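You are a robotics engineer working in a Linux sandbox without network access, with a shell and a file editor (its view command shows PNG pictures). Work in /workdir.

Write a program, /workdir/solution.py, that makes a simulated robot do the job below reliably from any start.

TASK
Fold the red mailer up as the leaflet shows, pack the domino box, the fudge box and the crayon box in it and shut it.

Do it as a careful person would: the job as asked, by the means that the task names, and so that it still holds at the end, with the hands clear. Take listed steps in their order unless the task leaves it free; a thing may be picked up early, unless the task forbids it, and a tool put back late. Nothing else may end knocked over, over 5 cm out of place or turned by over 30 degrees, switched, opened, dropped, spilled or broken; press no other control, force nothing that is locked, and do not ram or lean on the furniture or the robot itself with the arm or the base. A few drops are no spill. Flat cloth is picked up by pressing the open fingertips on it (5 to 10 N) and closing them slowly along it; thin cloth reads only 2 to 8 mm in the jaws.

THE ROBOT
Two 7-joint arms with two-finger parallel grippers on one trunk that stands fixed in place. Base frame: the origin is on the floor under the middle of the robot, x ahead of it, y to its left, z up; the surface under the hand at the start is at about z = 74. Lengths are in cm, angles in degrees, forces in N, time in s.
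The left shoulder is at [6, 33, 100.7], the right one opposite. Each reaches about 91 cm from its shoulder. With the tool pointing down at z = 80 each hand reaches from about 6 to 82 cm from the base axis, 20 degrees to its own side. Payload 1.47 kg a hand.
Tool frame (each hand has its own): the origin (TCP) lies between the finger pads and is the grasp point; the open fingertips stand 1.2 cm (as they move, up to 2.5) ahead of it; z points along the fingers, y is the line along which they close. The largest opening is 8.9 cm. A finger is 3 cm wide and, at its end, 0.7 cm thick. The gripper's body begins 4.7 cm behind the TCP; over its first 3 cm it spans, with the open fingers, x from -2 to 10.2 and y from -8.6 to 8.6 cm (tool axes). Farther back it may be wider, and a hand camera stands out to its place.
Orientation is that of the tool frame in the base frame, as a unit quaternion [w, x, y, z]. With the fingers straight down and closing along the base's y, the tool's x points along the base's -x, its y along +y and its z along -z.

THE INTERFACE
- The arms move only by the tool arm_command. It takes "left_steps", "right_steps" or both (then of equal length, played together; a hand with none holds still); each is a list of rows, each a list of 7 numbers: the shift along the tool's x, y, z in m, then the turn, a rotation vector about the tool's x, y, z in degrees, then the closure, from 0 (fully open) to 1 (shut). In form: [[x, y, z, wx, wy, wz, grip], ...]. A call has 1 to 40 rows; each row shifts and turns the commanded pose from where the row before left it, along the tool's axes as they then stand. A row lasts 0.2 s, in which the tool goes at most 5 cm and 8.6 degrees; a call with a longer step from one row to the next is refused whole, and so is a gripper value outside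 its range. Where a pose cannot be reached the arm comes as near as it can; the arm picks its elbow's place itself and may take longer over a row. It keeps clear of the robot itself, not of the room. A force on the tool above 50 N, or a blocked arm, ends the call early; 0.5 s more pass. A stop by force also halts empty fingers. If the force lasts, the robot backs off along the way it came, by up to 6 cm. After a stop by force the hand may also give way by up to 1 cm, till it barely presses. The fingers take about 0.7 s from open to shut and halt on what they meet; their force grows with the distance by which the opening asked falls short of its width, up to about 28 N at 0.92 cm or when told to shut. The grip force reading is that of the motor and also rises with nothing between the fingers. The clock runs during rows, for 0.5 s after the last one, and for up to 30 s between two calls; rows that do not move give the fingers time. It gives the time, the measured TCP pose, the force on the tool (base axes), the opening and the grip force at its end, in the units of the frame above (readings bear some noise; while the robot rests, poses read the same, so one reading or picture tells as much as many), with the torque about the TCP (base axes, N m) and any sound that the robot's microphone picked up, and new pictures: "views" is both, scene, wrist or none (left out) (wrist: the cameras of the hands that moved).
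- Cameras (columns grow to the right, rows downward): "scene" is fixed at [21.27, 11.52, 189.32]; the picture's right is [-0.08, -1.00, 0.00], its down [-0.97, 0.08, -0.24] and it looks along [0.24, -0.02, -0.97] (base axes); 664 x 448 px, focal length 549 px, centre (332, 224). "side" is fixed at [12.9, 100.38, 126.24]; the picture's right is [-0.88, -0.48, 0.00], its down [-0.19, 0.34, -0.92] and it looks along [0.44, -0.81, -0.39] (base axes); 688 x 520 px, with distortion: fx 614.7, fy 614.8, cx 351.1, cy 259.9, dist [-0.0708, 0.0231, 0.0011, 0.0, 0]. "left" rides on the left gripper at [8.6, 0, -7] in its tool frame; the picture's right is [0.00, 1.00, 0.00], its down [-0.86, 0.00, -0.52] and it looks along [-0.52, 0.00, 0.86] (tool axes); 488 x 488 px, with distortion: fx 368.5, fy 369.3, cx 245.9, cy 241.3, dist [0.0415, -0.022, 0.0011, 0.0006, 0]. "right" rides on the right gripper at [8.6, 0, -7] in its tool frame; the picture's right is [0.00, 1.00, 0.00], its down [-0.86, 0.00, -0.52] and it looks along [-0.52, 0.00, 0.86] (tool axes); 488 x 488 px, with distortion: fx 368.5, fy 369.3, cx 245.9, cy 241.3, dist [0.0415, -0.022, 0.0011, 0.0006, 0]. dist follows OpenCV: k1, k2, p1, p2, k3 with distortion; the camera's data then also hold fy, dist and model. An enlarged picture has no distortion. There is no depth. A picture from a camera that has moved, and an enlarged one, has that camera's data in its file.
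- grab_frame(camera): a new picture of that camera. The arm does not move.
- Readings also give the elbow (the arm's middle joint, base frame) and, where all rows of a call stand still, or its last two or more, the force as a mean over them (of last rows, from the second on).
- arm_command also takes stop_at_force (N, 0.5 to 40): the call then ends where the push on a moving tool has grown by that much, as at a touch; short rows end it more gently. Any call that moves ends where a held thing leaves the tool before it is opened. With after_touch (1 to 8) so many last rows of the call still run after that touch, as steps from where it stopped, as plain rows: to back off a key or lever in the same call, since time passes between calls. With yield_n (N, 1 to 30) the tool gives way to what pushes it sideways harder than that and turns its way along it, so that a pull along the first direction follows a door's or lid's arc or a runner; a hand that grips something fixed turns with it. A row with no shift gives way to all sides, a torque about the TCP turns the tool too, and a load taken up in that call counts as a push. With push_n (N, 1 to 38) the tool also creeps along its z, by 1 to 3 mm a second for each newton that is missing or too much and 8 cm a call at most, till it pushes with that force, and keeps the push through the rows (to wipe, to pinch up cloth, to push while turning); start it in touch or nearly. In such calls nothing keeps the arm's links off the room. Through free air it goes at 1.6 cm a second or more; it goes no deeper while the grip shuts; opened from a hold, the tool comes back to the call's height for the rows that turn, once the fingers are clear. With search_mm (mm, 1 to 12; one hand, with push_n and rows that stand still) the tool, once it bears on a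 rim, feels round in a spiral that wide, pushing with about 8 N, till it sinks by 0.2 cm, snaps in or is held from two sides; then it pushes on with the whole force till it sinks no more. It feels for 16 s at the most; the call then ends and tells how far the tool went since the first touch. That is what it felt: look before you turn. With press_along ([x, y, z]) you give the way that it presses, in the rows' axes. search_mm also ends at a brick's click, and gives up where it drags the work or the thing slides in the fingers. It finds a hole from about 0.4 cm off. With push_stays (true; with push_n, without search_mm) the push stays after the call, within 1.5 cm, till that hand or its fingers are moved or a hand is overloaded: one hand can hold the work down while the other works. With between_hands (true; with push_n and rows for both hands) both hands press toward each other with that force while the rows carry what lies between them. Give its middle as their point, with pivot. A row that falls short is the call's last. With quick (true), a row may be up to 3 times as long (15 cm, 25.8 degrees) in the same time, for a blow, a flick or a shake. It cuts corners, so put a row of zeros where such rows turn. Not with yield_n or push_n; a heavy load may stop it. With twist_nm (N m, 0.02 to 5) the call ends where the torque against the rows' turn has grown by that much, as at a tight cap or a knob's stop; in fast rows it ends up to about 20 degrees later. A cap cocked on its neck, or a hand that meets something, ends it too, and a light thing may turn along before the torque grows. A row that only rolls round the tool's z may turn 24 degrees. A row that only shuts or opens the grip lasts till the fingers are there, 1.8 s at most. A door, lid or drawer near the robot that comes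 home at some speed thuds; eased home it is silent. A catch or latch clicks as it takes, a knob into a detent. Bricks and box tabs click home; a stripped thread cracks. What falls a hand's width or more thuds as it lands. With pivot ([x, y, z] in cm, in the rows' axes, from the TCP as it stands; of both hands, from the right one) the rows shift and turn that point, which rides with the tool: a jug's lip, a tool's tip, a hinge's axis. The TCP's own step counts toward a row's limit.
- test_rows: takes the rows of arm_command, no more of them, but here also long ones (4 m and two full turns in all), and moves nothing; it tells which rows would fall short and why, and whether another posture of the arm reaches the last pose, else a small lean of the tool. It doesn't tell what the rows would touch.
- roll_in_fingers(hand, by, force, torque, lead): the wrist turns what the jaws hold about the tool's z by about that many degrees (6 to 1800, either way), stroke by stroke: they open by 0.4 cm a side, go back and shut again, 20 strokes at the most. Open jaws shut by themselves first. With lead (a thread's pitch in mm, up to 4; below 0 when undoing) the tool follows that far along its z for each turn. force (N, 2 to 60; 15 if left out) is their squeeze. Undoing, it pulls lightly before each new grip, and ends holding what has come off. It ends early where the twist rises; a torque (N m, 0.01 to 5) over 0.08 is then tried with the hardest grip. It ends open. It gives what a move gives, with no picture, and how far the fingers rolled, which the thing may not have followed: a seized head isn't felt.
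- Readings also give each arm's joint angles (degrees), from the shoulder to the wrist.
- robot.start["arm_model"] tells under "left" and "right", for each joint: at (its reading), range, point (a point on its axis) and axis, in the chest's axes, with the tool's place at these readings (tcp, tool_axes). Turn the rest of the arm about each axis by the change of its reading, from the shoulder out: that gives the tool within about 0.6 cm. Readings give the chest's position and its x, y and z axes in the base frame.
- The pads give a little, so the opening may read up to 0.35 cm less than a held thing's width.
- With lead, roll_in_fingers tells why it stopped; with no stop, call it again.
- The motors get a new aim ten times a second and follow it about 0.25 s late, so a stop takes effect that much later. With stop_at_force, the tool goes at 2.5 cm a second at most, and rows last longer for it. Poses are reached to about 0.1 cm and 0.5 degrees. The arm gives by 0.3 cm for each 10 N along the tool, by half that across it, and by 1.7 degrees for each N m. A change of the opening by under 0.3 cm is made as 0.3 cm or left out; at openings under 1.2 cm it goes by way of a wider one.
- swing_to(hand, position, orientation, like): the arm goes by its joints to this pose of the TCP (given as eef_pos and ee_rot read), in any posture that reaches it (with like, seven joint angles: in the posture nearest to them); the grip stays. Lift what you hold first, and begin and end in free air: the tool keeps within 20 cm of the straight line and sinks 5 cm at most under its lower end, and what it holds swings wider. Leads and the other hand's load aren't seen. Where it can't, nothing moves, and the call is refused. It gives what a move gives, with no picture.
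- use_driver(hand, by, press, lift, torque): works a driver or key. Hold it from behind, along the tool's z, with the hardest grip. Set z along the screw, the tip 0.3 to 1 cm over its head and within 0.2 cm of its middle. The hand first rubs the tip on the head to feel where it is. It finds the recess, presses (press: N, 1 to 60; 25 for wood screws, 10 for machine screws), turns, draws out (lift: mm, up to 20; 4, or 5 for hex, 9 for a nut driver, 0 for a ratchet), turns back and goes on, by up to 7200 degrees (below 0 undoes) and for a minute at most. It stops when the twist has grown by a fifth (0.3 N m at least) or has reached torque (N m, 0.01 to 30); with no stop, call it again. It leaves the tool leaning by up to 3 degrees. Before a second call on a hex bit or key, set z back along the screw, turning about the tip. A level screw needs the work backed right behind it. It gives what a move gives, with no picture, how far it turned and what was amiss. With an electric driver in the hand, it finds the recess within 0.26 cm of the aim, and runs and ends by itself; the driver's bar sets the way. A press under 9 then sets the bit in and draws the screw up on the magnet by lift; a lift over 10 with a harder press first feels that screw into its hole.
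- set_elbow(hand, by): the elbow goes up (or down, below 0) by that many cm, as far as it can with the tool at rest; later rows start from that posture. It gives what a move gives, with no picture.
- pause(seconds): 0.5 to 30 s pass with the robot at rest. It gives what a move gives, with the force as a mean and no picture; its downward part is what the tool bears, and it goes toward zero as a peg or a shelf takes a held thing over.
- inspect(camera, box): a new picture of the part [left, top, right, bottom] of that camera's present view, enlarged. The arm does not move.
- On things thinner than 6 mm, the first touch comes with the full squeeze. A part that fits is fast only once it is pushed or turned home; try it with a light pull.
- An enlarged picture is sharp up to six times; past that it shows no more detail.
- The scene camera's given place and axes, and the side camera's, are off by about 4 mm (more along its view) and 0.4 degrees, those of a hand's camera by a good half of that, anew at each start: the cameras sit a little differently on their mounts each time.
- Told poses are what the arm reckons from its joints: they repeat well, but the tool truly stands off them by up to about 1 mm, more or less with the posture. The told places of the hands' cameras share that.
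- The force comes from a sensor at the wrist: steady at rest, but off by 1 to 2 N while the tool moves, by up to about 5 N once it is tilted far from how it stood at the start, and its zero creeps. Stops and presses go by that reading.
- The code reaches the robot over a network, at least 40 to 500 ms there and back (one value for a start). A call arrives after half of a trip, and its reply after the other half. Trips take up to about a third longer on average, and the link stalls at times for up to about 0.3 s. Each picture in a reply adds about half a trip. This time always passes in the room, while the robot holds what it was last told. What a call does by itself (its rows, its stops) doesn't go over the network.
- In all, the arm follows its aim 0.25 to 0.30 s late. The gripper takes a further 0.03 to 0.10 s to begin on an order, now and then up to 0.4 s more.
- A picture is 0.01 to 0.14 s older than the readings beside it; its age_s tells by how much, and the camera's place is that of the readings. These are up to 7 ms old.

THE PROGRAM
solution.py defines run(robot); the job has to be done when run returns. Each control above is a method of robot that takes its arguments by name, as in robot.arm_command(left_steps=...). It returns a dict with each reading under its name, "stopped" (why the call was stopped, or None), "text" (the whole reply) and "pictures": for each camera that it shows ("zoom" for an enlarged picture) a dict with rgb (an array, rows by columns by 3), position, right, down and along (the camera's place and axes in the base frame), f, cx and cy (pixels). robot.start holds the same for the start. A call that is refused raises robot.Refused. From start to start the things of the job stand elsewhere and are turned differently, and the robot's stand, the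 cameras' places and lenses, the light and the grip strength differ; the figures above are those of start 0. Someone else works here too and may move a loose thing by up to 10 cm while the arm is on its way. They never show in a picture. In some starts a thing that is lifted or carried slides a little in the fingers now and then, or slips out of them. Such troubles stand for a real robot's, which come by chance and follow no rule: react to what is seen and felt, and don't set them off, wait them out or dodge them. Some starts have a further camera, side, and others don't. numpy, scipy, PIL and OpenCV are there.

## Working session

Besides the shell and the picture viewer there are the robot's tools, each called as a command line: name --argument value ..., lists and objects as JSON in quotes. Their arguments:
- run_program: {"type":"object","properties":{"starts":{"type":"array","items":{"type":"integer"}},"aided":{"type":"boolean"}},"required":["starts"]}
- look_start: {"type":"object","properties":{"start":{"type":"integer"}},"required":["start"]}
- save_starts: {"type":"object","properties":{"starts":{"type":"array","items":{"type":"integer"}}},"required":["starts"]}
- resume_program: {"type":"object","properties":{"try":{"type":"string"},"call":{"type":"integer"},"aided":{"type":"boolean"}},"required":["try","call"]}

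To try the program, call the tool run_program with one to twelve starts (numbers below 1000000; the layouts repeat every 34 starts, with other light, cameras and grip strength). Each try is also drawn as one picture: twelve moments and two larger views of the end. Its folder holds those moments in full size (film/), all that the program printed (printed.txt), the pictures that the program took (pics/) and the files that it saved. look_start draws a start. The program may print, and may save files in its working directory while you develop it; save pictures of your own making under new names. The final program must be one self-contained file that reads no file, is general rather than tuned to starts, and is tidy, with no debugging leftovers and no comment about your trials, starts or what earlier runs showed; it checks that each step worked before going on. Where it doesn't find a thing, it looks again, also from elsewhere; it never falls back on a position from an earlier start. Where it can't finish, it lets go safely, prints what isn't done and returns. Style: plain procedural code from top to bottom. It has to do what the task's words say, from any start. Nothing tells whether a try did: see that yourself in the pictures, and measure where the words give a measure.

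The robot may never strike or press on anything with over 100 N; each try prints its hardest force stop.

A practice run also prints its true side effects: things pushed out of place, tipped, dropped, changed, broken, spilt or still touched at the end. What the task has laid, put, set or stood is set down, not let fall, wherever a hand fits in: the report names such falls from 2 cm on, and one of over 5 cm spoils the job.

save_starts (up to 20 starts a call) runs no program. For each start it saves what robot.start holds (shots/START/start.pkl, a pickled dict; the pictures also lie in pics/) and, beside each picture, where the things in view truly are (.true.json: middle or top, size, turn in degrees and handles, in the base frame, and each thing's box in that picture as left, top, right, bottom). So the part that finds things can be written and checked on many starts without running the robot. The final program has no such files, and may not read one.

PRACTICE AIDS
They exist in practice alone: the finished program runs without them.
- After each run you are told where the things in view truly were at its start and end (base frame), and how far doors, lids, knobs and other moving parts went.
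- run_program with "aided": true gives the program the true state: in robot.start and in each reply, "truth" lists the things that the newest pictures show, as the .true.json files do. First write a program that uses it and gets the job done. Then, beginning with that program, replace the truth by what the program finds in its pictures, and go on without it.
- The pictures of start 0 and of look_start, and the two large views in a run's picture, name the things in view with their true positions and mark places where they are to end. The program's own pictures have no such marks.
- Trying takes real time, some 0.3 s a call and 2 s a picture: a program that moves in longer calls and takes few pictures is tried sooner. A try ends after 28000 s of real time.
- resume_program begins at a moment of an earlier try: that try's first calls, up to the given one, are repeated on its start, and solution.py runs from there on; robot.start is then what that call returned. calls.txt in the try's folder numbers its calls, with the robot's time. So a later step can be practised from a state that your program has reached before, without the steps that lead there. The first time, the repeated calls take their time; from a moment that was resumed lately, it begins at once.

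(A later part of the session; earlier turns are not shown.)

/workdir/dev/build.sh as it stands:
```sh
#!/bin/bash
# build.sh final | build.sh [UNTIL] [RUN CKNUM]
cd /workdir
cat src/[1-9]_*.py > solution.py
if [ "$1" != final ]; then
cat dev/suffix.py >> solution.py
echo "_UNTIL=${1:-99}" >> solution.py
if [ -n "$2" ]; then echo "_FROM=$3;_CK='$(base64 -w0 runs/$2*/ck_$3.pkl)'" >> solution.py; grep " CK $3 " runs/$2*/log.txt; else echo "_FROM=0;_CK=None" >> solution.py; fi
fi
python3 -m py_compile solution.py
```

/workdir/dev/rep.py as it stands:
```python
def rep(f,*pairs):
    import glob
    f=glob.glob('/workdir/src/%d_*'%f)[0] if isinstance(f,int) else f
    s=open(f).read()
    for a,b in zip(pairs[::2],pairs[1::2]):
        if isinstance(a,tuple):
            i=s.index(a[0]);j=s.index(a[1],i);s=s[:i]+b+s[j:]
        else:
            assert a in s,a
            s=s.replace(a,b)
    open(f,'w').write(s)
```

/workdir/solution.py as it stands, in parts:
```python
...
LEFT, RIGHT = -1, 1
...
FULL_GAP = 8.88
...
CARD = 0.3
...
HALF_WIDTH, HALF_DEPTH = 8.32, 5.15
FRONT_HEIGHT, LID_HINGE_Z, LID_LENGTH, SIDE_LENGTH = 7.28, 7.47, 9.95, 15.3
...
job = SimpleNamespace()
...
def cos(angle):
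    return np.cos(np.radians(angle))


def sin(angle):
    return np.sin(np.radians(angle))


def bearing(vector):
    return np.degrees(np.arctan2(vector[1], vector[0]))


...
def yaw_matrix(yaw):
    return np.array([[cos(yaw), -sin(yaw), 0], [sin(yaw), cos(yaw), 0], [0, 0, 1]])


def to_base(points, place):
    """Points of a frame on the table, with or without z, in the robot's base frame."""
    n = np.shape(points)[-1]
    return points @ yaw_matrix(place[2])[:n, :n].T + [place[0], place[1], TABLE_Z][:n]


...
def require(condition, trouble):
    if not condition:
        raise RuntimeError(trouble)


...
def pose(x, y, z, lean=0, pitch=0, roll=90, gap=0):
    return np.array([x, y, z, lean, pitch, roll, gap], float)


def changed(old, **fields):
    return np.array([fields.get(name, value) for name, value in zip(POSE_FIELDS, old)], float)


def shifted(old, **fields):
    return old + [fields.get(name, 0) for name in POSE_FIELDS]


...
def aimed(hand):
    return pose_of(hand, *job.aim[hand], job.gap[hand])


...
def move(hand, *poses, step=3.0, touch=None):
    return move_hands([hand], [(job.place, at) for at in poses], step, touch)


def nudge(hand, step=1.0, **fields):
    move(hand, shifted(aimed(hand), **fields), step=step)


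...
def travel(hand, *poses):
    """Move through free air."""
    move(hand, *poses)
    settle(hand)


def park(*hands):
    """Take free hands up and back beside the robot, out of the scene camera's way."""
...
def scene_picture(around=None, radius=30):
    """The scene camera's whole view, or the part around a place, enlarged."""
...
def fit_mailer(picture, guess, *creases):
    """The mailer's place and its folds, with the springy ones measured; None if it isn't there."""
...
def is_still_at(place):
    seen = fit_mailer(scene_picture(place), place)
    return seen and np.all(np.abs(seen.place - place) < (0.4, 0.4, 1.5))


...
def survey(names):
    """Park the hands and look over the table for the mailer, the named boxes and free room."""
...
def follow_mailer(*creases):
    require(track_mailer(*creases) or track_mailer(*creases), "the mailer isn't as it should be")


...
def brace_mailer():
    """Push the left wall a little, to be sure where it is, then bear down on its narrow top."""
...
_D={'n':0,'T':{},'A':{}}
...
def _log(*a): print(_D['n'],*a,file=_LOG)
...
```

View /workdir/runs/067_start31/film.png

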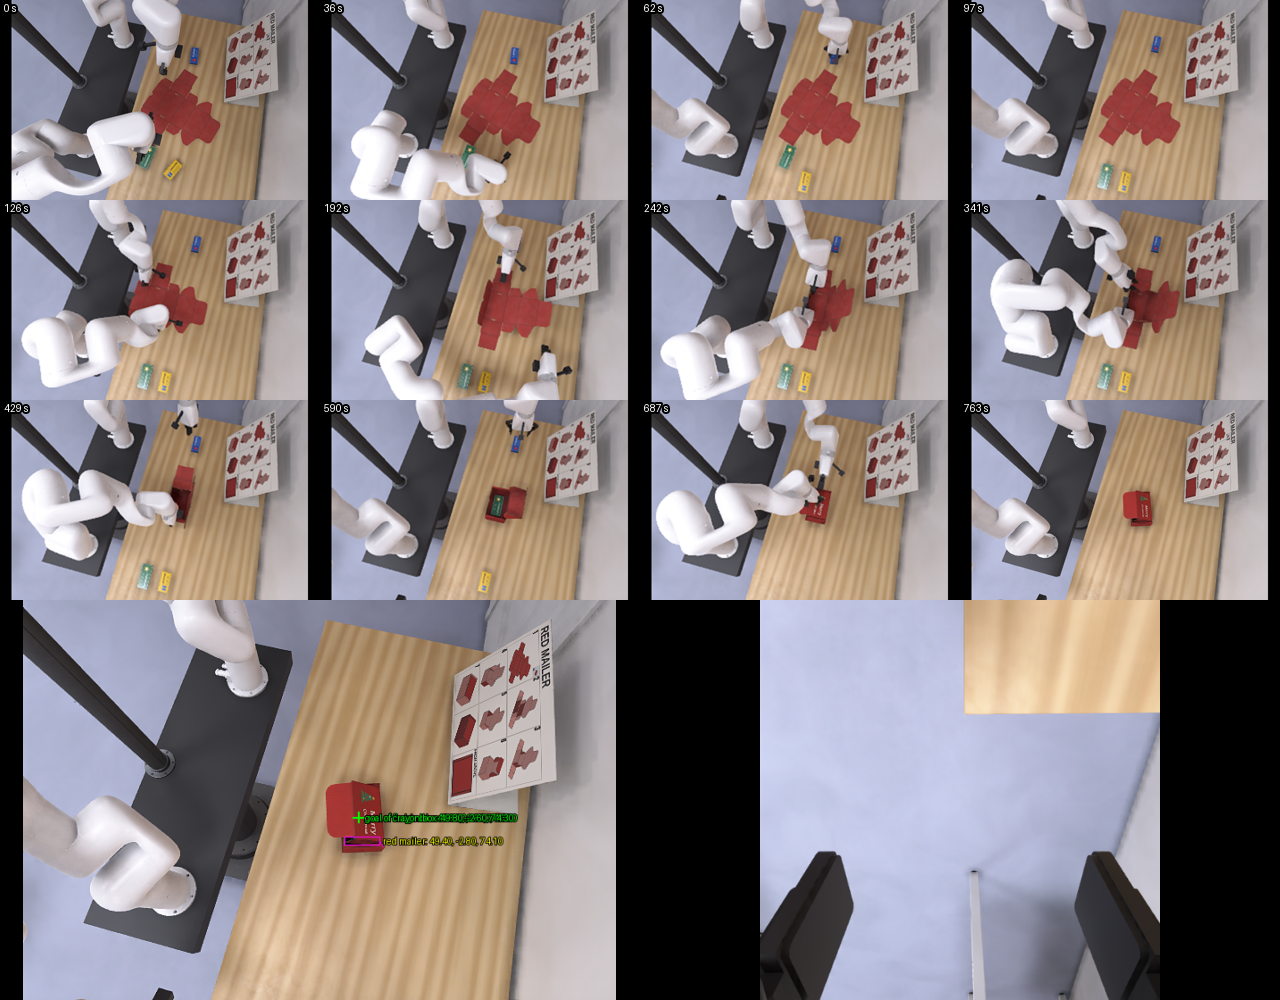

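```bash
cd /workdir && python3 - <<'E'
import sys; sys.path.insert(0,'dev')
from rep import rep
rep(1,'''def box_outline(name''','''def from_ridge(lid, slope, along, off=0.0):
    """The (y, z) of a point so far along a panel from the tuck flap's crease, and so far off it.

    The angles of the lid and of that panel count from upright toward the front.
    """
    ridge = HALF_DEPTH - LID_LENGTH * sin(lid), LID_HINGE_Z + LID_LENGTH * cos(lid)
    return ridge + yaw_matrix(slope)[:2, :2] @ (off, along)


def box_outline(name''')
rep(3,('def is_still_at(place):','def find_mailer'),'''def is_still_at(place, within=0.4):
    seen = fit_mailer(scene_picture(place), place)
    return seen and np.all(np.abs(seen.place - place) < (within, within, 4 * within))


''')
rep(6,('        lid, flap = -85 * share','    travel(RIGHT, pose(16, 5, 28'),'''        return pose(3, *from_ridge(-85 * share, 20 * share, along), 25, -20 * share, 90, gap)

''')
rep(7,'''step=2)
            return True
''','''step=2)
            return is_still_at(job.place, within=2)
''',
('    ridge = np.array([HALF_DEPTH','def brace_mailer'),'''    on_flap = from_ridge(lid, flap, 4, CARD / 2) + (np.interp(flap, (75, 105), (0.6, 0)), 0)
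    on_lid = from_ridge(lid, lid, -4.7, CARD / 2)
    span = on_lid - on_flap if lid >= 40 else np.array([5, np.interp(lid, (0, 25), (1.3, 0))])
    return pose(1, *(on_flap + span / 2 + (0, 0.3)), 15, -bearing(span), 90, np.linalg.norm(span))


def lift_lid():
    """Open a half shut lid again: only from upright does it resist while its flap is bent."""
    path = [pose(4, *from_ridge(lid, lid + 50, 4, -2.6), lean=88)
            for lid in np.linspace(job.folds["lid"] + 4, -40, 16)]
    travel(RIGHT, changed(path[0], x=22, z=20), changed(path[0], x=12))
    move(RIGHT, *path, path[-2], path[-3], step=1)
    move(RIGHT, changed(path[-4], x=22))
    park(RIGHT)
    job.folds["lid"] = -15
    follow_mailer()
    require(job.folds["lid"] < 10, "the lid doesn't stay open")


''',
'''    job.place = np.append(to_base(np.array([0.6, 0]), job.place), job.place[2])
    travel(LEFT, changed(above, x=20, y=-3, z=14), shifted(beside, x=2.5))
''','''    travel(LEFT, changed(above, x=20, y=-3, z=14), shifted(beside, x=2))
    require(is_still_at(job.place, within=1), "the mailer has been moved")
    job.place = np.append(to_base(np.array([0.6, 0]), job.place), job.place[2])
''',
'''    brace_mailer()
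    lid = min(job.folds["lid"], 45) - 12
''','''    if job.folds["lid"] > 10:
        lift_lid()
    brace_mailer()
    lid = job.folds["lid"] - 12
''',
'''    move(RIGHT, *path, step=0.6)
''','''    move(RIGHT, *path, step=0.6)
''',
'''    nudge(RIGHT, step=0.5, z=6)
''','''    nudge(RIGHT, step=0.5, z=11)
''',
'''    travel(RIGHT, pose(16, 0, 12, lean=65, gap=FULL_GAP))
''','''    travel(RIGHT, changed(aimed(RIGHT), x=12), pose(16, 0, 12, lean=65, gap=FULL_GAP))
''',
'job.folds.update(lid=45, tuck=55)','job.folds.update(lid=45, tuck=51)',
'shut_lid, 2)','shut_lid, 3)')
E
dev/build.sh 99 066_start31 11 && cat >> solution.py <<'E'
_over=over_ridge;_N=[0]
def over_ridge(lid,tuck):
    _N[0]+=1
    return _over(lid,min(tuck,80) if _N[0]<=30 else tuck)
E
```

```text
304 CK 11 t 641.2
```

resume_program --try "066_start31" --call 304 --aided true

```text
start 31: the program ran to its end; ended at 759 s after 54 calls; force stops 0; side effects: none; picture: runs/068_start31/film.png
truly, at the start (base frame, cm): red mailer middle [43.2, -1.1, 74.1], turned -109.0 degrees; domino box middle [38.6, -30.5, 74.8], turned -99.0 degrees; red mailer inside top [43.5, -1.2, 74.3], turned -109.0 degrees; fudge box middle [50.4, 32.2, 74.8], turned 96.0 degrees; crayon box middle [52.6, -33.4, 74.8], turned 62.0 degrees; red mailer left front ear middle [38.3, 11.5, 74.1], turned to -0.0 degrees (shut 90.0, open 0.0); red mailer front wall middle [34.9, 1.8, 74.1], turned to -0.0 degrees (shut 90.0, open 0.0); red mailer left outer wall middle [47.1, 10.3, 74.1], turned to -0.0 degrees (shut 90.0, open 0.0); red mailer right inner wall middle [36.7, -19.9, 74.1], turned to 0.0 degrees (shut 90.0, open 0.0); red mailer right wall top middle [37.9, -16.2, 74.1], turned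 to 0.0 degrees (shut 90.0, open 0.0); red mailer left wall top middle [48.4, 14.0, 74.1], turned to 0.0 degrees (shut 90.0, open 0.0); red mailer right outer wall middle [39.2, -12.4, 74.1], turned to -0.0 degrees (shut 90.0, open 0.0); red mailer left inner wall middle [49.6, 17.7, 74.1], turned to 0.0 degrees (shut 90.0, open 0.0); red mailer left back ear middle [54.7, 5.8, 74.1], turned to 0.0 degrees (shut 90.0, open 0.0); red mailer right back ear middle [48.0, -13.6, 74.1], turned to 0.0 degrees (shut 90.0, open 0.0); red mailer right front ear middle [31.6, -8.0, 74.1], turned to -0.0 degrees (shut 90.0, open 0.0)
truly, at the end (base frame, cm): red mailer middle [55.1, -1.6, 74.1], turned -46.0 degrees; domino box middle [54.8, -1.6, 75.1], turned -45.0 degrees; red mailer inside top [55.4, -1.3, 74.3], turned -46.0 degrees; fudge box middle [54.8, -1.5, 76.7], turned 134.0 degrees; crayon box middle [54.7, -1.6, 78.3], turned 134.0 degrees
truly, parts that move: red mailer left front ear turns from 90 (shut) to 0 (open) degrees: -0 at the start, -0 to 90 on the way, 89.5 at the end; red mailer front wall turns from 90 (shut) to 0 (open) degrees: -0 at the start, -0 to 91.1 on the way, 90.6 at the end; red mailer left outer wall turns from 90 (shut) to 0 (open) degrees: -0 at the start, -0 to 90.3 on the way, 89.6 at the end; red mailer right inner wall turns from 90 (shut) to 0 (open) degrees: 0 at the start, 0 to 87.5 on the way, 87.5 at the end; red mailer right wall top turns from 90 (shut) to 0 (open) degrees: 0 at the start, 0 to 92.2 on the way, 91.9 at the end; red mailer left wall top turns from 90 (shut) to 0 (open) degrees: 0 at the start, 0 to 90.7 on the way, 90.2 at the end; red mailer right outer wall turns from 90 (shut) to 0 (open) degrees: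 -0 at the start, -0 to 89.6 on the way, 89.6 at the end; red mailer left inner wall turns from 90 (shut) to 0 (open) degrees: 0 at the start, 0 to 89.3 on the way, 89.2 at the end
Trouble while shutting the lid: the lid has sprung open again.
Trouble while shutting the lid: the lid doesn't stay open.
Trouble while shutting the lid: the lid doesn't stay open.
Not done: shutting the lid
```

```bash
cd /workdir; grep -v " SW " runs/068_start31/log.txt | sed 's/^\([0-9]*\) [a-z_]*:[0-9]*>/\1 /' | cut -c1-150 | head -40
```

```text
304 ===== shut_lid
306 park:334  |r[24. -5. 18.] g5.5 F[0 1 0] M[0.1 0.2] -0 t0 
309   fit [ 47.8  -0.6 -88.5] len75 sh1.00 err[-0.06, -0.0] 0.5
310   fit [ 47.8  -0.6 -88.6] len75 sh1.00 err[-0.06, 0.0] 0.4
311 brace_mailer:1298  |l[10.6  0.3  5.5] g0.0 F[0 0 1] 
312   fit [ 47.8  -0.7 -88.6] len74 sh0.99 err[-0.04, 0.0] 0.4
313 brace_mailer:1301  |l[8.7 0.3 5.5] g0.0 F[0 0 1] 
314 brace_mailer:1302  |l[ 7.9 -1.  10. ] g0.0 F[0 0 1] lT90
315 brace_mailer:1303  |l[ 7.8 -1.   8. ] g0.0 F[ 2 -4 15] 
316 shut_lid:1338  |r[ 1.1 16.6 18.2] g5.2 F[-1  1  1] T55
318 shut_lid:1339  |r[ 1.1 -2.7 10.1] g6.9 F[-1  0  1] L60 T78 rT92
319 shut_lid:1340  |r[ 0.  -3.6  7. ] g6.1 F[2 0 8] L86 T51
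320 shut_lid:1341  |r[ 0.  -3.7 17.5] g6.0 F[0 1 0] B91 L47
321 shut_lid:1342  |l[ 7.9 -1.1 12.3] g0.0 F[0 0 1] 
322 park:334  |l[ 7.9 -1.1 18. ] g0.0 F[0 0 1] 
324 looks_shut:1311  |r[15.9 -0.1 11.8] g8.6 F[-1  1  0] 
326   fit [ 47.9  -1.3 -86.9] len35 sh0.51 err[-0.03, -0.02] 2.1
328 let_go:362  |r[15.9 -0.1 12. ] g8.6 F[-1  1  0] 
329 let_go:363  |r[24.   0.  15.7] g8.6 F[-1  1  0] 
330 park:334  |r[24.  0. 18.] g8.6 F[-1  1  0] 
331 ===== shut_lid
335   fit [ 47.7  -1.2 -88.5  50. ] len61 sh0.96 err[-0.13, -0.24] 0.5
336   fit [ 47.7  -1.2 -88.6  50. ] len62 sh0.96 err[-0.13, -0.24] 0.4
337 lift_lid:1285  |r[12.  -6.1  9.8] g0.0 F[-1  1  0] J[  -1   31  -11  135   79   96 -167] M[0.1 0.2] -0 t0 
340 lift_lid:1286  |r[ 3.9  5.8 19. ] g0.0 F[0 1 0] M[0.9 3.5] 20 t0 B89 L6 T35
341 lift_lid:1287  |r[22.   4.6 19. ] g0.0 F[-1  1  0] M[0.9 3.5] 20 t0 L18 T40
343   fit [ 51.2  -2.  -68.6  14.8] len55 sh0.92 err[0.01, 0.01] -0.6
343   fit [ 51.2  -2.  -68.6   9.5] len42 sh0.70 err[0.03, -0.03] -0.6
343   fit [ 51.2  -2.  -68.6  14.8] len55 sh0.91 err[0.01, 0.01] -0.6
343 FAIL the lid doesn't stay open
345 ===== shut_lid
349   fit [ 51.2  -2.  -68.5  14.8] len56 sh0.92 err[0.0, 0.02] -0.5
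349   fit [ 51.2  -2.  -68.5  14.1] len56 sh0.91 err[-0.0, 0.02] -0.5
349   fit [ 51.2  -2.  -68.5  14.8] len56 sh0.92 err[0.0, 0.02] -0.5
350   fit [ 51.2  -2.  -68.1  15.9] len57 sh0.93 err[0.01, 0.02] -0.1
350   fit [ 51.2  -2.  -68.1  15.9] len57 sh0.93 err[0.01, 0.02] -0.1
350   fit [ 51.2  -2.  -68.1  16.2] len56 sh0.92 err[0.02, 0.01] -0.1
351 lift_lid:1285  |r[12.  -2.8 15.8] g0.0 F[0 1 0] 
353 lift_lid:1286  |r[ 3.9  6.7 18.9] g0.0 F[ 0  1 -1] M[1.1 3.8] 22 t0 L3 T37
354 lift_lid:1287  |r[21.9  5.9 19. ] g0.0 F[0 2 0] M[1.1 3.8] 22 t0 L16 T40
```

```bash
cd /workdir && python3 - <<'E'
import sys; sys.path.insert(0,'dev')
from rep import rep
rep(7,('def lift_lid():','def brace_mailer'),'',
'def looks_shut():','''def lift_lid():
    """Open a half shut lid again: only from upright does it resist while its flap is bent."""
    path = [pose(4, *from_ridge(lid, lid + 48, along, -2.4), lean=88)
            for lid, along in np.linspace((job.folds["lid"] + 4, 4), (-50, 2), 20)]
    brace_mailer()
    travel(RIGHT, changed(path[0], x=22, z=20), changed(path[0], x=12))
    move(RIGHT, *path, *path[:-5:-1], step=1)
    nudge(RIGHT, step=3, x=18)
    nudge(LEFT, z=5)
    park(LEFT, RIGHT)
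    job.folds.update(lid=-12, tuck=42)
    follow_mailer()
    require(job.folds["lid"] < 10, "the lid doesn't stay open")


def looks_shut():''')
E
dev/build.sh 99 066_start31 11 && cat >> solution.py <<'E'
_over=over_ridge;_N=[0]
def over_ridge(lid,tuck):
    _N[0]+=1
    return _over(lid,min(tuck,80) if _N[0]<=30 else tuck)
E
```

```text
304 CK 11 t 641.2
```

resume_program --try "066_start31" --call 304 --aided true

```text
start 31: the program ran to its end; ended at 865 s after 94 calls; force stops 1, the hardest at 52 N; side effects: none; picture: runs/069_start31/film.png
truly, at the start (base frame, cm): red mailer middle [43.2, -1.1, 74.1], turned -109.0 degrees; domino box middle [38.6, -30.5, 74.8], turned -99.0 degrees; red mailer inside top [43.5, -1.2, 74.3], turned -109.0 degrees; fudge box middle [50.4, 32.2, 74.8], turned 96.0 degrees; crayon box middle [52.6, -33.4, 74.8], turned 62.0 degrees; red mailer left front ear middle [38.3, 11.5, 74.1], turned to -0.0 degrees (shut 90.0, open 0.0); red mailer front wall middle [34.9, 1.8, 74.1], turned to -0.0 degrees (shut 90.0, open 0.0); red mailer left outer wall middle [47.1, 10.3, 74.1], turned to -0.0 degrees (shut 90.0, open 0.0); red mailer right inner wall middle [36.7, -19.9, 74.1], turned to 0.0 degrees (shut 90.0, open 0.0); red mailer right wall top middle [37.9, -16.2, 74.1], turned to 0.0 degrees (shut 90.0, open 0.0); red mailer left wall top middle [48.4, 14.0, 74.1], turned to 0.0 degrees (shut 90.0, open 0.0); red mailer right outer wall middle [39.2, -12.4, 74.1], turned to -0.0 degrees (shut 90.0, open 0.0); red mailer left inner wall middle [49.6, 17.7, 74.1], turned to 0.0 degrees (shut 90.0, open 0.0); red mailer left back ear middle [54.7, 5.8, 74.1], turned to 0.0 degrees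 (shut 90.0, open 0.0); red mailer right back ear middle [48.0, -13.6, 74.1], turned to 0.0 degrees (shut 90.0, open 0.0); red mailer right front ear middle [31.6, -8.0, 74.1], turned to -0.0 degrees (shut 90.0, open 0.0)
truly, at the end (base frame, cm): red mailer middle [43.0, -3.6, 74.1], turned -97.0 degrees; domino box middle [41.8, -1.8, 75.1], turned -98.0 degrees; red mailer inside top [43.4, -3.6, 74.3], turned -97.0 degrees; fudge box middle [41.4, -1.3, 76.7], turned 81.0 degrees; crayon box middle [41.3, -0.7, 78.3], turned 82.0 degrees
truly, parts that move: red mailer left front ear turns from 90 (shut) to 0 (open) degrees: -0 at the start, -0 to 90 on the way, 89.5 at the end; red mailer front wall turns from 90 (shut) to 0 (open) degrees: -0 at the start, -0 to 91.1 on the way, 90.3 at the end; red mailer left outer wall turns from 90 (shut) to 0 (open) degrees: -0 at the start, -0 to 90.3 on the way, 89.6 at the end; red mailer right inner wall turns from 90 (shut) to 0 (open) degrees: 0 at the start, 0 to 87.6 on the way, 84.5 at the end; red mailer right wall top turns from 90 (shut) to 0 (open) degrees: 0 at the start, 0 to 96.6 on the way, 94.9 at the end; red mailer left wall top turns from 90 (shut) to 0 (open) degrees: 0 at the start, 0 to 90.7 on the way, 90.6 at the end; red mailer right outer wall turns from 90 (shut) to 0 (open) degrees: -0 at the start, -0 to 89.7 on the way, 89.7 at the end; red mailer left inner wall turns from 90 (shut) to 0 (open) degrees: 0 at the start, 0 to 89.6 on the way, 88.8 at the end
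Trouble while shutting the lid: the lid has sprung open again.
Trouble while shutting the lid: the lid has sprung open again.
Trouble while shutting the lid: stopped in row 18 (right hand): the force on the tool passed its limit at 52 N (the readings are from after the stop); the commanded pose is now the measured one.
Not done: shutting the lid
```

```bash
cd /workdir; grep -v " SW " runs/069_start31/log.txt | sed 's/^\([0-9]*\) [a-z_]*:[0-9]*>/\1 /' | cut -c1-130 | grep -v "park\|let_go" | tail -n +18
```

```text
336   fit [ 47.7  -1.2 -88.6  49.8] len61 sh0.95 err[-0.05, -0.25] 0.4
337 brace_mailer:1285  |l[10.6  0.4  5.5] g0.0 F[0 0 1] M[0.1 0.2] -0 t0 
338   fit [ 47.7  -1.2 -88.5  49.9] len59 sh0.95 err[-0.04, -0.23] 0.5
339 brace_mailer:1288  |l[8.6 0.3 5.5] g0.0 F[1 1 1] M[0.1 0.3] -0 t0 lT90 lI89
340 brace_mailer:1289  |l[ 7.9 -1.  10. ] g0.0 F[0 0 1] M[0.1 0.3] 0 t0 
341 brace_mailer:1290  |l[ 7.7 -1.   8. ] g0.0 F[ 2 -4 16] M[0.1 0.3] -0 t0 
342 lift_lid:1299  |r[11.9 -6.4 10.2] g0.0 F[-1  1 -1] J[   0   30  -13  135   79   97 -166] M[0.1 0.3] -0 t0 
345 lift_lid:1300  |r[ 4.   7.8 17.5] g0.0 F[-1  2  2] M[0.1 0.3] -0 t0 L-25 T40
346 lift_lid:1301  |r[22.   7.8 17.5] g0.0 F[-1  1  0] M[0.1 0.3] -0 t0 L-5 rW74
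347 lift_lid:1302  |l[ 7.9 -1.1 12.3] g0.0 F[0 0 1] M[0.1 0.3] -0 t0 
352   fit [ 48.1  -1.8 -88.5  -3. ] len62 sh0.96 err[-0.03, 0.1] 0.5
353 brace_mailer:1285  |l[10.6  0.3  5.5] g0.0 F[0 0 1] 
355   fit [ 48.1  -1.8 -88.7  -3. ] len58 sh0.95 err[-0.04, 0.13] -0.1
356 brace_mailer:1288  |l[8.7 0.3 5.5] g0.0 F[1 1 1] 
357 brace_mailer:1289  |l[ 7.9 -1.  10. ] g0.0 F[0 0 1] 
358 brace_mailer:1290  |l[ 7.8 -1.   8. ] g0.0 F[ 2 -3 15] 
359 shut_lid:1340  |r[ 1.1  8.8 21.3] g5.2 F[0 1 0] 
361 shut_lid:1341  |r[ 1.2 -0.3 11.4] g5.4 F[ 4 13 19] M[ 0.2 -1.3] -7 t0 L21 T146 rT96 rW71
362 shut_lid:1342  |r[ 0.4 -1.3 10. ] g6.7 F[15 20 41] M[-0.1 -1.9] -11 t0 T117 rW69
364 shut_lid:1343  |r[-0.2 -3.7 17.7] g6.0 F[-1  1  0] M[ 1.  -1.3] 5 t0 L5 T83 rT95 rW75
365 shut_lid:1344  |l[ 8.  -1.2 13. ] g0.0 F[0 0 1] M[ 1.  -1.3] 5 t0 
368 looks_shut:1313  |r[15.8  0.2 12. ] g8.9 F[-1  2  0] M[ 1.  -1.3] 5 t0 
370   fit [  48.8   -3.9 -101.4] len30 sh0.45 err[0.74, 1.91] -17.4
375 ===== shut_lid
379   fit [ 46.7  -3.4 -83.6  10. ] len47 sh0.92 err[0.01, -0.09] 0.4
379   fit [ 46.7  -3.4 -83.6   7.3] len48 sh0.94 err[0.01, -0.1] 0.4
380   fit [ 46.7  -3.4 -83.4  10. ] len48 sh0.92 err[0.01, -0.07] 0.6
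380   fit [ 46.7  -3.4 -83.5   7.7] len49 sh0.94 err[0.0, -0.07] 0.5
381 brace_mailer:1285  |l[10.6  0.3  5.5] g0.0 F[0 0 1] 
383   fit [ 46.7  -3.4 -83.7   7. ] len47 sh0.97 err[-0.01, -0.08] 0.3
384 brace_mailer:1288  |l[8.7 0.3 5.5] g0.0 F[1 0 1] 
385 brace_mailer:1289  |l[ 7.9 -1.  10. ] g0.0 F[0 0 1] 
386 brace_mailer:1290  |l[ 7.8 -1.   8. ] g0.0 F[ 3 -4 16] 
387 shut_lid:1340  |r[ 1.   6.4 21.2] g5.2 F[0 1 0] 
389 shut_lid:1341  |r[ 1.  -0.9 10.6] g5.1 F[ 2  7 11] M[-0.1 -2.2] -12 t0 L20 T140 rW73
390 FAIL stopped in row 18 (right hand): the force on the tool passed its limit at 52 N (the readings are from after the stop); th
390 shut_lid:1342  |r[ 0.2 -2.3  9.9] g6.0 F[-1  2  2] M[-0.9 -3.5] -15 t0 T132 lW94 stopped in row 18 (right hand): the force on 
```

```bash
cd /workdir && python3 - <<'E'
import sys; sys.path.insert(0,'dev')
from rep import rep
rep(7,('    path = [pose(4, *from_ridge','    brace_mailer()\n    travel'),'''    path = [pose(4, *from_ridge(lid, lid + 45, 4, -2.8), lean=88)
            for lid in np.linspace(job.folds["lid"] + 4, -55, 20)]
''','lid=-12, tuck=42','lid=-12, tuck=38')
E
dev/build.sh 99 066_start31 11 && cat >> solution.py <<'E'
_over=over_ridge;_N=[0]
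def over_ridge(lid,tuck):
    _N[0]+=1
    return _over(lid,min(tuck,80) if _N[0]<=30 else tuck)
E
```

```text
304 CK 11 t 641.2
```

resume_program --try "066_start31" --call 304 --aided true

```text
start 31: the program ran to its end; ended at 913 s after 108 calls; force stops 0; side effects: none; picture: runs/070_start31/film.png
truly, at the start (base frame, cm): red mailer middle [43.2, -1.1, 74.1], turned -109.0 degrees; domino box middle [38.6, -30.5, 74.8], turned -99.0 degrees; red mailer inside top [43.5, -1.2, 74.3], turned -109.0 degrees; fudge box middle [50.4, 32.2, 74.8], turned 96.0 degrees; crayon box middle [52.6, -33.4, 74.8], turned 62.0 degrees; red mailer left front ear middle [38.3, 11.5, 74.1], turned to -0.0 degrees (shut 90.0, open 0.0); red mailer front wall middle [34.9, 1.8, 74.1], turned to -0.0 degrees (shut 90.0, open 0.0); red mailer left outer wall middle [47.1, 10.3, 74.1], turned to -0.0 degrees (shut 90.0, open 0.0); red mailer right inner wall middle [36.7, -19.9, 74.1], turned to 0.0 degrees (shut 90.0, open 0.0); red mailer right wall top middle [37.9, -16.2, 74.1], turned to 0.0 degrees (shut 90.0, open 0.0); red mailer left wall top middle [48.4, 14.0, 74.1], turned to 0.0 degrees (shut 90.0, open 0.0); red mailer right outer wall middle [39.2, -12.4, 74.1], turned to -0.0 degrees (shut 90.0, open 0.0); red mailer left inner wall middle [49.6, 17.7, 74.1], turned to 0.0 degrees (shut 90.0, open 0.0); red mailer left back ear middle [54.7, 5.8, 74.1], turned to 0.0 degrees (shut 90.0, open 0.0); red mailer right back ear middle [48.0, -13.6, 74.1], turned to 0.0 degrees (shut 90.0, open 0.0); red mailer right front ear middle [31.6, -8.0, 74.1], turned to -0.0 degrees (shut 90.0, open 0.0)
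truly, at the end (base frame, cm): red mailer middle [49.9, -3.1, 74.1], turned -80.0 degrees; domino box middle [49.6, -2.8, 75.1], turned -80.0 degrees; red mailer inside top [50.3, -3.0, 74.3], turned -80.0 degrees; fudge box middle [49.7, -2.8, 76.7], turned 100.0 degrees; crayon box middle [49.6, -2.8, 78.3], turned 100.0 degrees
truly, parts that move: red mailer left front ear turns from 90 (shut) to 0 (open) degrees: -0 at the start, -0 to 90 on the way, 89.5 at the end; red mailer front wall turns from 90 (shut) to 0 (open) degrees: -0 at the start, -0 to 91.1 on the way, 90.6 at the end; red mailer left outer wall turns from 90 (shut) to 0 (open) degrees: -0 at the start, -0 to 90.3 on the way, 89.6 at the end; red mailer right inner wall turns from 90 (shut) to 0 (open) degrees: 0 at the start, 0 to 88.1 on the way, 88.1 at the end; red mailer right wall top turns from 90 (shut) to 0 (open) degrees: 0 at the start, 0 to 92.2 on the way, 91.3 at the end; red mailer left wall top turns from 90 (shut) to 0 (open) degrees: 0 at the start, 0 to 90.7 on the way, 89.9 at the end; red mailer right outer wall turns from 90 (shut) to 0 (open) degrees: -0 at the start, -0 to 89.6 on the way, 89.6 at the end; red mailer left inner wall turns from 90 (shut) to 0 (open) degrees: 0 at the start, 0 to 89.6 on the way, 89.5 at the end
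Trouble while shutting the lid: the lid has sprung open again.
Trouble while shutting the lid: the lid has sprung open again.
Trouble while shutting the lid: the lid has sprung open again.
Not done: shutting the lid
```

```bash
cd /workdir; grep -v " SW " runs/070_start31/log.txt | sed 's/^\([0-9]*\) [a-z_]*:[0-9]*>/\1 /' | cut -c1-130 | grep -v "park\|let_go\|brace" | tail -n +14 | head -26; echo; grep "shut_lid:13" runs/066_start31/log.txt | grep -v " SW \|park\|brace" | cut -c1-130
```

```text
336   fit [ 47.6  -1.1 -88.5  49.9] len61 sh0.95 err[-0.08, -0.3] 0.5
338   fit [ 47.6  -1.1 -88.5  50.1] len59 sh0.94 err[-0.09, -0.28] 0.1
342 lift_lid:1299  |r[12.  -6.4  9.9] g0.0 F[-1  2  0] J[   0   31  -13  135   79   98 -167] M[-0.   0.3] 0 t0 
344 lift_lid:1300  |r[ 4.   8.  18.9] g0.0 F[-1  1  0] M[-0.   0.4] 0 t0 B88 L-23 T35
345 lift_lid:1301  |r[22.  8. 19.] g0.0 F[-1  1  0] M[-0.   0.4] 0 t0 L-5 T40
346 lift_lid:1302  |l[ 7.9 -1.  12.3] g0.0 F[0 0 1] M[-0.   0.4] 0 t0 
350   fit [ 48.1  -1.7 -88.2  -3.4] len64 sh1.00 err[-0.03, 0.09] -0.2
352   fit [ 48.1  -1.6 -88.2  -3.2] len61 sh0.99 err[-0.05, 0.14] -0.2
356 shut_lid:1340  |r[ 1.   8.9 21.3] g5.2 F[0 1 0] 
358 shut_lid:1341  |r[ 1.2 -1.8  9.5] g5.0 F[ 2 -4  3] M[-0.   0.8] 4 t0 L80 T76
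359 shut_lid:1342  |r[-0.  -3.6  7. ] g6.1 F[1 0 7] M[-0.   0.8] 4 t0 L86 T45
360 shut_lid:1343  |r[ 0.1 -3.8 17.6] g6.0 F[0 1 0] M[-0.   0.8] 4 t0 B91 L48 T51
361 shut_lid:1344  |l[ 7.9 -1.  12.3] g0.0 F[0 0 1] M[-0.   0.8] 4 t0 
364 looks_shut:1313  |r[15.9 -0.  11.8] g8.6 F[-1  1  0] M[-0.   0.8] 4 t0 
366   fit [ 48.8  -2.3 -82.5] len35 sh0.51 err[0.06, -0.09] 1.5
371 ===== shut_lid
375   fit [ 48.6  -2.1 -84.1  50.9] len63 sh0.98 err[-0.09, -0.28] -0.1
376   fit [ 48.6  -2.1 -84.   50.9] len63 sh0.97 err[-0.1, -0.28] -0.0
378   fit [ 48.6  -2.1 -84.   51.1] len61 sh0.92 err[-0.08, -0.27] 0.2
378   fit [ 48.6  -2.1 -84.   51.1] len61 sh0.92 err[-0.08, -0.27] 0.2
378   fit [ 48.6  -2.1 -84.   51.1] len61 sh0.92 err[-0.08, -0.27] 0.2
382 lift_lid:1299  |r[12.  -6.5  9.8] g0.0 F[-1  1  0] M[0.  0.3] -0 t0 
385 lift_lid:1300  |r[ 4.  8. 19.] g0.0 F[-1  1  0] M[0.  0.3] -0 t0 B88 L-24 T35
386 lift_lid:1301  |r[21.9  7.9 19. ] g0.0 F[-1  2  0] M[0.  0.3] -0 t0 L-5 T40
387 lift_lid:1302  |l[ 7.9 -1.  12.3] g0.0 F[0 0 1] M[0.  0.3] -0 t0 
391   fit [ 49.1  -2.6 -84.   -3.4] len65 sh1.00 err[-0.05, 0.14] 0.0

315 attempt:1369>shut_lid:1318  |r[ 1.  16.6 18.3] g5.2 F[0 1 0] T54
317 attempt:1369>shut_lid:1319  |r[ 1.1 -1.8  9.6] g5.0 F[ 1 -3  1] M[-0.   0.4] 1 t0 L70 T106
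318 attempt:1369>shut_lid:1320  |r[-0.  -3.7  6.7] g6.0 F[-1  1  2] M[-0.   0.4] 1 t0 L91 T88
319 attempt:1369>shut_lid:1321  |r[-0.  -3.7 12.7] g6.0 F[0 1 0] M[-0.   0.4] 1 t0 B90
320 attempt:1369>shut_lid:1322  |l[ 7.9 -1.  12.3] g0.0 F[0 1 1] M[-0.   0.4] 1 t0 
323 shut_lid:1324>looks_shut:1293  |r[16.   0.  12.1] g8.9 F[-1  1  0] M[-0.   0.4] 1 t0 
```

```bash
cd /workdir
for d in runs/066_* runs/064_start8 runs/064_start27 runs/061_*; do echo $d $(grep "shut_lid:13.*|r\[ 1\.[0-9] -[12]" $d/log.txt | grep -v " SW " | sed 's/.*|r//' | cut -c1-90); done
cat > dev/hook_shut.py <<'E'
_move0=move
def move(hand,*poses,**k):
    if len(poses)>=28 and hand==RIGHT:
        for i,p in enumerate(poses):
            _move0(hand,p,**k)
            T=_D['T'];L=T['red mailer lid']['now']+T.get('red mailer back wall',{'now':90})['now']-90;K=T['red mailer tuck flap']['now']
            _log('TIP',i,'L%.1f T%.1f'%(L,K),from_ridge(L,L+K,6.68).round(2).tolist())
        return
    return _move0(hand,*poses,**k)
E
dev/build.sh 99 066_start31 11 && cat dev/hook_shut.py >> solution.py
```

```text
runs/066_start0
runs/066_start16 [ 1.1 -1.8 9.6] g5.0 F[ 1 -3 2] L65 T113
runs/066_start19 [ 1.1 -1.8 9.5] g5.0 F[ 1 -2 2] M[0. 0.2] 1 t0 L70 T107
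runs/066_start20
runs/066_start23 [ 1.1 -1.8 9.6] g5.0 F[ 0 -3 1] M[-0. 0.3] 2 t0 L70 T104
runs/066_start25 [ 1.1 -1.8 9.5] g5.0 F[ 0 -4 2] M[0.1 0.2] 2 t0 L71 T107
runs/066_start28 [ 1.1 -1.8 9.6] g5.0 F[-1 -3 2] L68 T110
runs/066_start30 [ 1.1 -1.8 9.6] g5.0 F[ 2 -3 2] M[-0. 0.3] 2 t0 L70 T104
runs/066_start31 [ 1.1 -1.8 9.6] g5.0 F[ 1 -3 1] M[-0. 0.4] 1 t0 L70 T106
runs/066_start32 [ 1.1 -1.7 9.6] g5.0 F[ 1 -2 2] M[0. 0.3] 2 t0 L69 T105
runs/066_start6 [ 1.1 -1.8 9.5] g5.0 F[ 0 -4 2] L71 T110
runs/064_start8
runs/064_start27 [ 1.2 -1.8 9.6] g5.0 F[ 2 -4 2] M[-0. 0.1] 1 t0 L68 T109 rT92
runs/061_start14
runs/061_start15 [ 1.1 -1.7 9.5] g5.0 F[ 1 -1 1] M[0.1 0.4] 2 t0 L70 T104
runs/061_start6 [ 1.1 -1.8 9.6] g5.0 F[ 0 -3 2] L67 T111
runs/061_start7
304 CK 11 t 641.2
```

resume_program --try "066_start31" --call 304 --aided true

```text
start 31: the program ran to its end; ended at 729 s after 55 calls; force stops 0; side effects: none; picture: runs/071_start31/film.png
truly, at the start (base frame, cm): red mailer middle [43.2, -1.1, 74.1], turned -109.0 degrees; domino box middle [38.6, -30.5, 74.8], turned -99.0 degrees; red mailer inside top [43.5, -1.2, 74.3], turned -109.0 degrees; fudge box middle [50.4, 32.2, 74.8], turned 96.0 degrees; crayon box middle [52.6, -33.4, 74.8], turned 62.0 degrees; red mailer left front ear middle [38.3, 11.5, 74.1], turned to -0.0 degrees (shut 90.0, open 0.0); red mailer front wall middle [34.9, 1.8, 74.1], turned to -0.0 degrees (shut 90.0, open 0.0); red mailer left outer wall middle [47.1, 10.3, 74.1], turned to -0.0 degrees (shut 90.0, open 0.0); red mailer right inner wall middle [36.7, -19.9, 74.1], turned to 0.0 degrees (shut 90.0, open 0.0); red mailer right wall top middle [37.9, -16.2, 74.1], turned to 0.0 degrees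 (shut 90.0, open 0.0); red mailer left wall top middle [48.4, 14.0, 74.1], turned to 0.0 degrees (shut 90.0, open 0.0); red mailer right outer wall middle [39.2, -12.4, 74.1], turned to -0.0 degrees (shut 90.0, open 0.0); red mailer left inner wall middle [49.6, 17.7, 74.1], turned to 0.0 degrees (shut 90.0, open 0.0); red mailer left back ear middle [54.7, 5.8, 74.1], turned to 0.0 degrees (shut 90.0, open 0.0); red mailer right back ear middle [48.0, -13.6, 74.1], turned to 0.0 degrees (shut 90.0, open 0.0); red mailer right front ear middle [31.6, -8.0, 74.1], turned to -0.0 degrees (shut 90.0, open 0.0)
truly, at the end (base frame, cm): red mailer middle [48.0, -1.2, 74.1], turned -88.0 degrees; domino box middle [47.8, -1.0, 75.1], turned -88.0 degrees; red mailer inside top [48.4, -1.2, 74.3], turned -88.0 degrees; fudge box middle [47.8, -0.9, 76.7], turned 92.0 degrees; crayon box middle [47.7, -0.9, 78.3], turned 91.0 degrees
truly, parts that move: red mailer left front ear turns from 90 (shut) to 0 (open) degrees: -0 at the start, -0 to 90 on the way, 89.5 at the end; red mailer front wall turns from 90 (shut) to 0 (open) degrees: -0 at the start, -0 to 89.5 on the way, 89.5 at the end; red mailer left outer wall turns from 90 (shut) to 0 (open) degrees: -0 at the start, -0 to 90.3 on the way, 89.6 at the end; red mailer right inner wall turns from 90 (shut) to 0 (open) degrees: 0 at the start, 0 to 87.6 on the way, 87.6 at the end; red mailer right wall top turns from 90 (shut) to 0 (open) degrees: 0 at the start, 0 to 92.2 on the way, 91.8 at the end; red mailer left wall top turns from 90 (shut) to 0 (open) degrees: 0 at the start, 0 to 90.7 on the way, 90.4 at the end; red mailer right outer wall turns from 90 (shut) to 0 (open) degrees: -0 at the start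, -0 to 89.6 on the way, 89.6 at the end; red mailer left inner wall turns from 90 (shut) to 0 (open) degrees: 0 at the start, 0 to 89.1 on the way, 89 at the end
The mailer is folded, packed and shut.
```

```bash
cd /workdir; grep -B1 TIP runs/071_start31/log.txt | grep -v "^--" | paste - - | sed 's/^[0-9]* [^|]*|r//' | cut -c1-140 | tail -20
```

```text
[ 1.1  7.9 20.8] g5.2 F[0 1 0] L-11 T58	327 TIP 10 L-10.8 T57.8 [2.13, 21.8]
[ 1.1  6.9 20.6] g5.2 F[-1  1  0] L-8 T59	328 TIP 11 L-6.9 T59.3 [1.05, 21.42]
[ 1.1  6.  20.3] g5.2 F[0 1 1] L-4 T63	329 TIP 12 L-3.1 T62.8 [-0.08, 20.78]
[ 1.   5.1 20. ] g5.2 F[0 1 1] L0 T66	330 TIP 13 L1.0 T65.5 [-1.15, 20.08]
[ 1.   4.3 19.6] g5.2 F[-1  1  2] L4 T68	331 TIP 14 L5.2 T67.5 [-2.13, 19.37]
[ 1.   3.3 18.9] g5.2 F[0 0 2] L10 T70	332 TIP 15 L10.4 T70.5 [-3.24, 18.31]
[ 1.   2.4 18.3] g5.2 F[-1  0  2] L15	333 TIP 16 L15.8 T71.2 [-4.23, 17.39]
[ 1.   1.6 17.5] g5.0 F[0 0 2] L20 T74	334 TIP 17 L20.4 T74.3 [-4.98, 16.25]
[ 1.   0.9 16.6] g5.0 F[0 0 2] L25 T77	335 TIP 18 L25.5 T76.8 [-5.66, 15.03]
[ 1.   0.3 15.9] g5.0 F[ 0 -1  3] L29 T81 rT92	336 TIP 19 L28.8 T81.0 [-5.93, 13.93]
[ 1.  -0.1 15. ] g5.0 F[0 0 2] L33 T86	337 TIP 20 L33.0 T85.6 [-6.13, 12.62]
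[ 1.  -0.3 14.2] g5.0 F[-1 -1  3] L37 T92	338 TIP 21 L37.0 T91.9 [-6.04, 11.22]
[ 1.  -0.5 13.4] g5.0 F[ 1 -2  3] L42 T98	339 TIP 22 L41.7 T97.7 [-5.82, 9.83]
[ 1.  -0.7 12.5] g5.0 F[ 0 -2  3] L47 T104	340 TIP 23 L47.1 T103.5 [-5.42, 8.42]
[ 1.  -0.7 11.8] g5.0 F[ 1 -3  3] L52 T110	341 TIP 24 L51.5 T110.5 [-4.7, 7.31]
[ 1.  -1.  11.4] g5.0 F[-1 -2  3] L56	342 TIP 25 L55.9 T109.9 [-4.73, 6.57]
[ 1.  -1.2 10.9] g5.0 F[ 0 -3  3] L60	343 TIP 26 L59.6 T110.5 [-4.58, 5.92]
[ 1.  -1.4 10.5] g5.0 F[ 0 -3  2] M[-0.   0.2] -0 t0 L63	344 TIP 27 L63.3 T110.6 [-4.45, 5.3]
[ 1.1 -1.6 10.1] g5.0 F[ 0 -3  2] M[-0.   0.2] -0 t0 L67	345 TIP 28 L67.1 T109.6 [-4.4, 4.67]
[ 1.  -1.7  9.5] g5.0 F[-1 -2  2] M[-0.   0.2] -0 t0 L71	346 TIP 29 L71.3 T109.8 [-4.15, 3.98]
```

```bash
cd /workdir && python3 - <<'E'
import sys; sys.path.insert(0,'dev')
from rep import rep
rep(7,('def lift_lid():','def looks_shut'),'',
'''    travel(LEFT, changed(above, x=20, y=-3, z=14), shifted(beside, x=2))
''','''    survey([])
    job.place = job.mailer
    travel(LEFT, changed(above, x=20, y=-3, z=14), shifted(beside, x=2))
''',
('def shut_lid():','# What is done'),'''def shut_lid():
    """Swing the lid over, steer its tuck flap in behind the front wall and press the lid down."""
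    def pressing(lid):
        return pose(0, HALF_DEPTH - 6 * sin(lid) - 2.85, LID_HINGE_Z + 6 * cos(lid) - 0.63,
                    pitch=-15, gap=6)

    lids, tucks = (-50, -20, 0, 25, 37, 46, 60), (52, 60, 72, 100, 124, 124, 112)
    path = [over_ridge(lid, np.interp(lid, lids, tucks)) for lid in range(-54, 61, 3)]
    travel(RIGHT, changed(path[0], x=22, z=24), changed(path[0], x=16), path[0])
    move(RIGHT, *path, step=0.6)
    move(RIGHT, *map(pressing, (66, 75, 85, 90, 92)), step=0.3)
    nudge(RIGHT, step=0.5, z=11)
    nudge(LEFT, z=5)
    park(LEFT)
    require(looks_shut(), "the lid has sprung open again")


''',
'''    job.folds.update(lid=90, tuck=90)
    job.springy = {}
''','''    job.folds.update(lid=90, tuck=90)
''',
'''         ("shutting the lid", shut_lid, 3)]''','''         ("steadying the mailer", brace_mailer, 3),
         ("shutting the lid", shut_lid, 1)]''')
E
dev/build.sh 99 066_start31 11 && cat dev/hook_shut.py >> solution.py && cat >> solution.py <<'E'
_over=over_ridge
def over_ridge(lid,tuck): return shifted(_over(lid,tuck),y=-0.4)
E
```

```text
304 CK 11 t 641.2
```

resume_program --try "066_start31" --call 304 --aided true

```text
start 31: the program ran to its end; ended at 739 s after 63 calls; force stops 0; side effects: none; picture: runs/072_start31/film.png
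truly, at the start (base frame, cm): red mailer middle [43.2, -1.1, 74.1], turned -109.0 degrees; domino box middle [38.6, -30.5, 74.8], turned -99.0 degrees; red mailer inside top [43.5, -1.2, 74.3], turned -109.0 degrees; fudge box middle [50.4, 32.2, 74.8], turned 96.0 degrees; crayon box middle [52.6, -33.4, 74.8], turned 62.0 degrees; red mailer left front ear middle [38.3, 11.5, 74.1], turned to -0.0 degrees (shut 90.0, open 0.0); red mailer front wall middle [34.9, 1.8, 74.1], turned to -0.0 degrees (shut 90.0, open 0.0); red mailer left outer wall middle [47.1, 10.3, 74.1], turned to -0.0 degrees (shut 90.0, open 0.0); red mailer right inner wall middle [36.7, -19.9, 74.1], turned to 0.0 degrees (shut 90.0, open 0.0); red mailer right wall top middle [37.9, -16.2, 74.1], turned to 0.0 degrees (shut 90.0, open 0.0); red mailer left wall top middle [48.4, 14.0, 74.1], turned to 0.0 degrees (shut 90.0, open 0.0); red mailer right outer wall middle [39.2, -12.4, 74.1], turned to -0.0 degrees (shut 90.0, open 0.0); red mailer left inner wall middle [49.6, 17.7, 74.1], turned to 0.0 degrees (shut 90.0, open 0.0); red mailer left back ear middle [54.7, 5.8, 74.1], turned to 0.0 degrees (shut 90.0, open 0.0); red mailer right back ear middle [48.0, -13.6, 74.1], turned to 0.0 degrees (shut 90.0, open 0.0); red mailer right front ear middle [31.6, -8.0, 74.1], turned to -0.0 degrees (shut 90.0, open 0.0)
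truly, at the end (base frame, cm): red mailer middle [48.0, -1.2, 74.1], turned -89.0 degrees; domino box middle [47.8, -1.0, 75.1], turned -88.0 degrees; red mailer inside top [48.4, -1.2, 74.3], turned -89.0 degrees; fudge box middle [47.8, -0.9, 76.7], turned 91.0 degrees; crayon box middle [47.7, -0.9, 78.3], turned 91.0 degrees
truly, parts that move: red mailer left front ear turns from 90 (shut) to 0 (open) degrees: -0 at the start, -0 to 90.1 on the way, 89.5 at the end; red mailer front wall turns from 90 (shut) to 0 (open) degrees: -0 at the start, -0 to 89.6 on the way, 89.4 at the end; red mailer left outer wall turns from 90 (shut) to 0 (open) degrees: -0 at the start, -0 to 90.3 on the way, 89.6 at the end; red mailer right inner wall turns from 90 (shut) to 0 (open) degrees: 0 at the start, 0 to 87.9 on the way, 87.9 at the end; red mailer right wall top turns from 90 (shut) to 0 (open) degrees: 0 at the start, 0 to 92.2 on the way, 91.5 at the end; red mailer left wall top turns from 90 (shut) to 0 (open) degrees: 0 at the start, 0 to 90.7 on the way, 90.6 at the end; red mailer right outer wall turns from 90 (shut) to 0 (open) degrees: -0 at the start, -0 to 89.6 on the way, 89.6 at the end; red mailer left inner wall turns from 90 (shut) to 0 (open) degrees: 0 at the start, 0 to 89.2 on the way, 88.8 at the end
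The mailer is folded, packed and shut.
```

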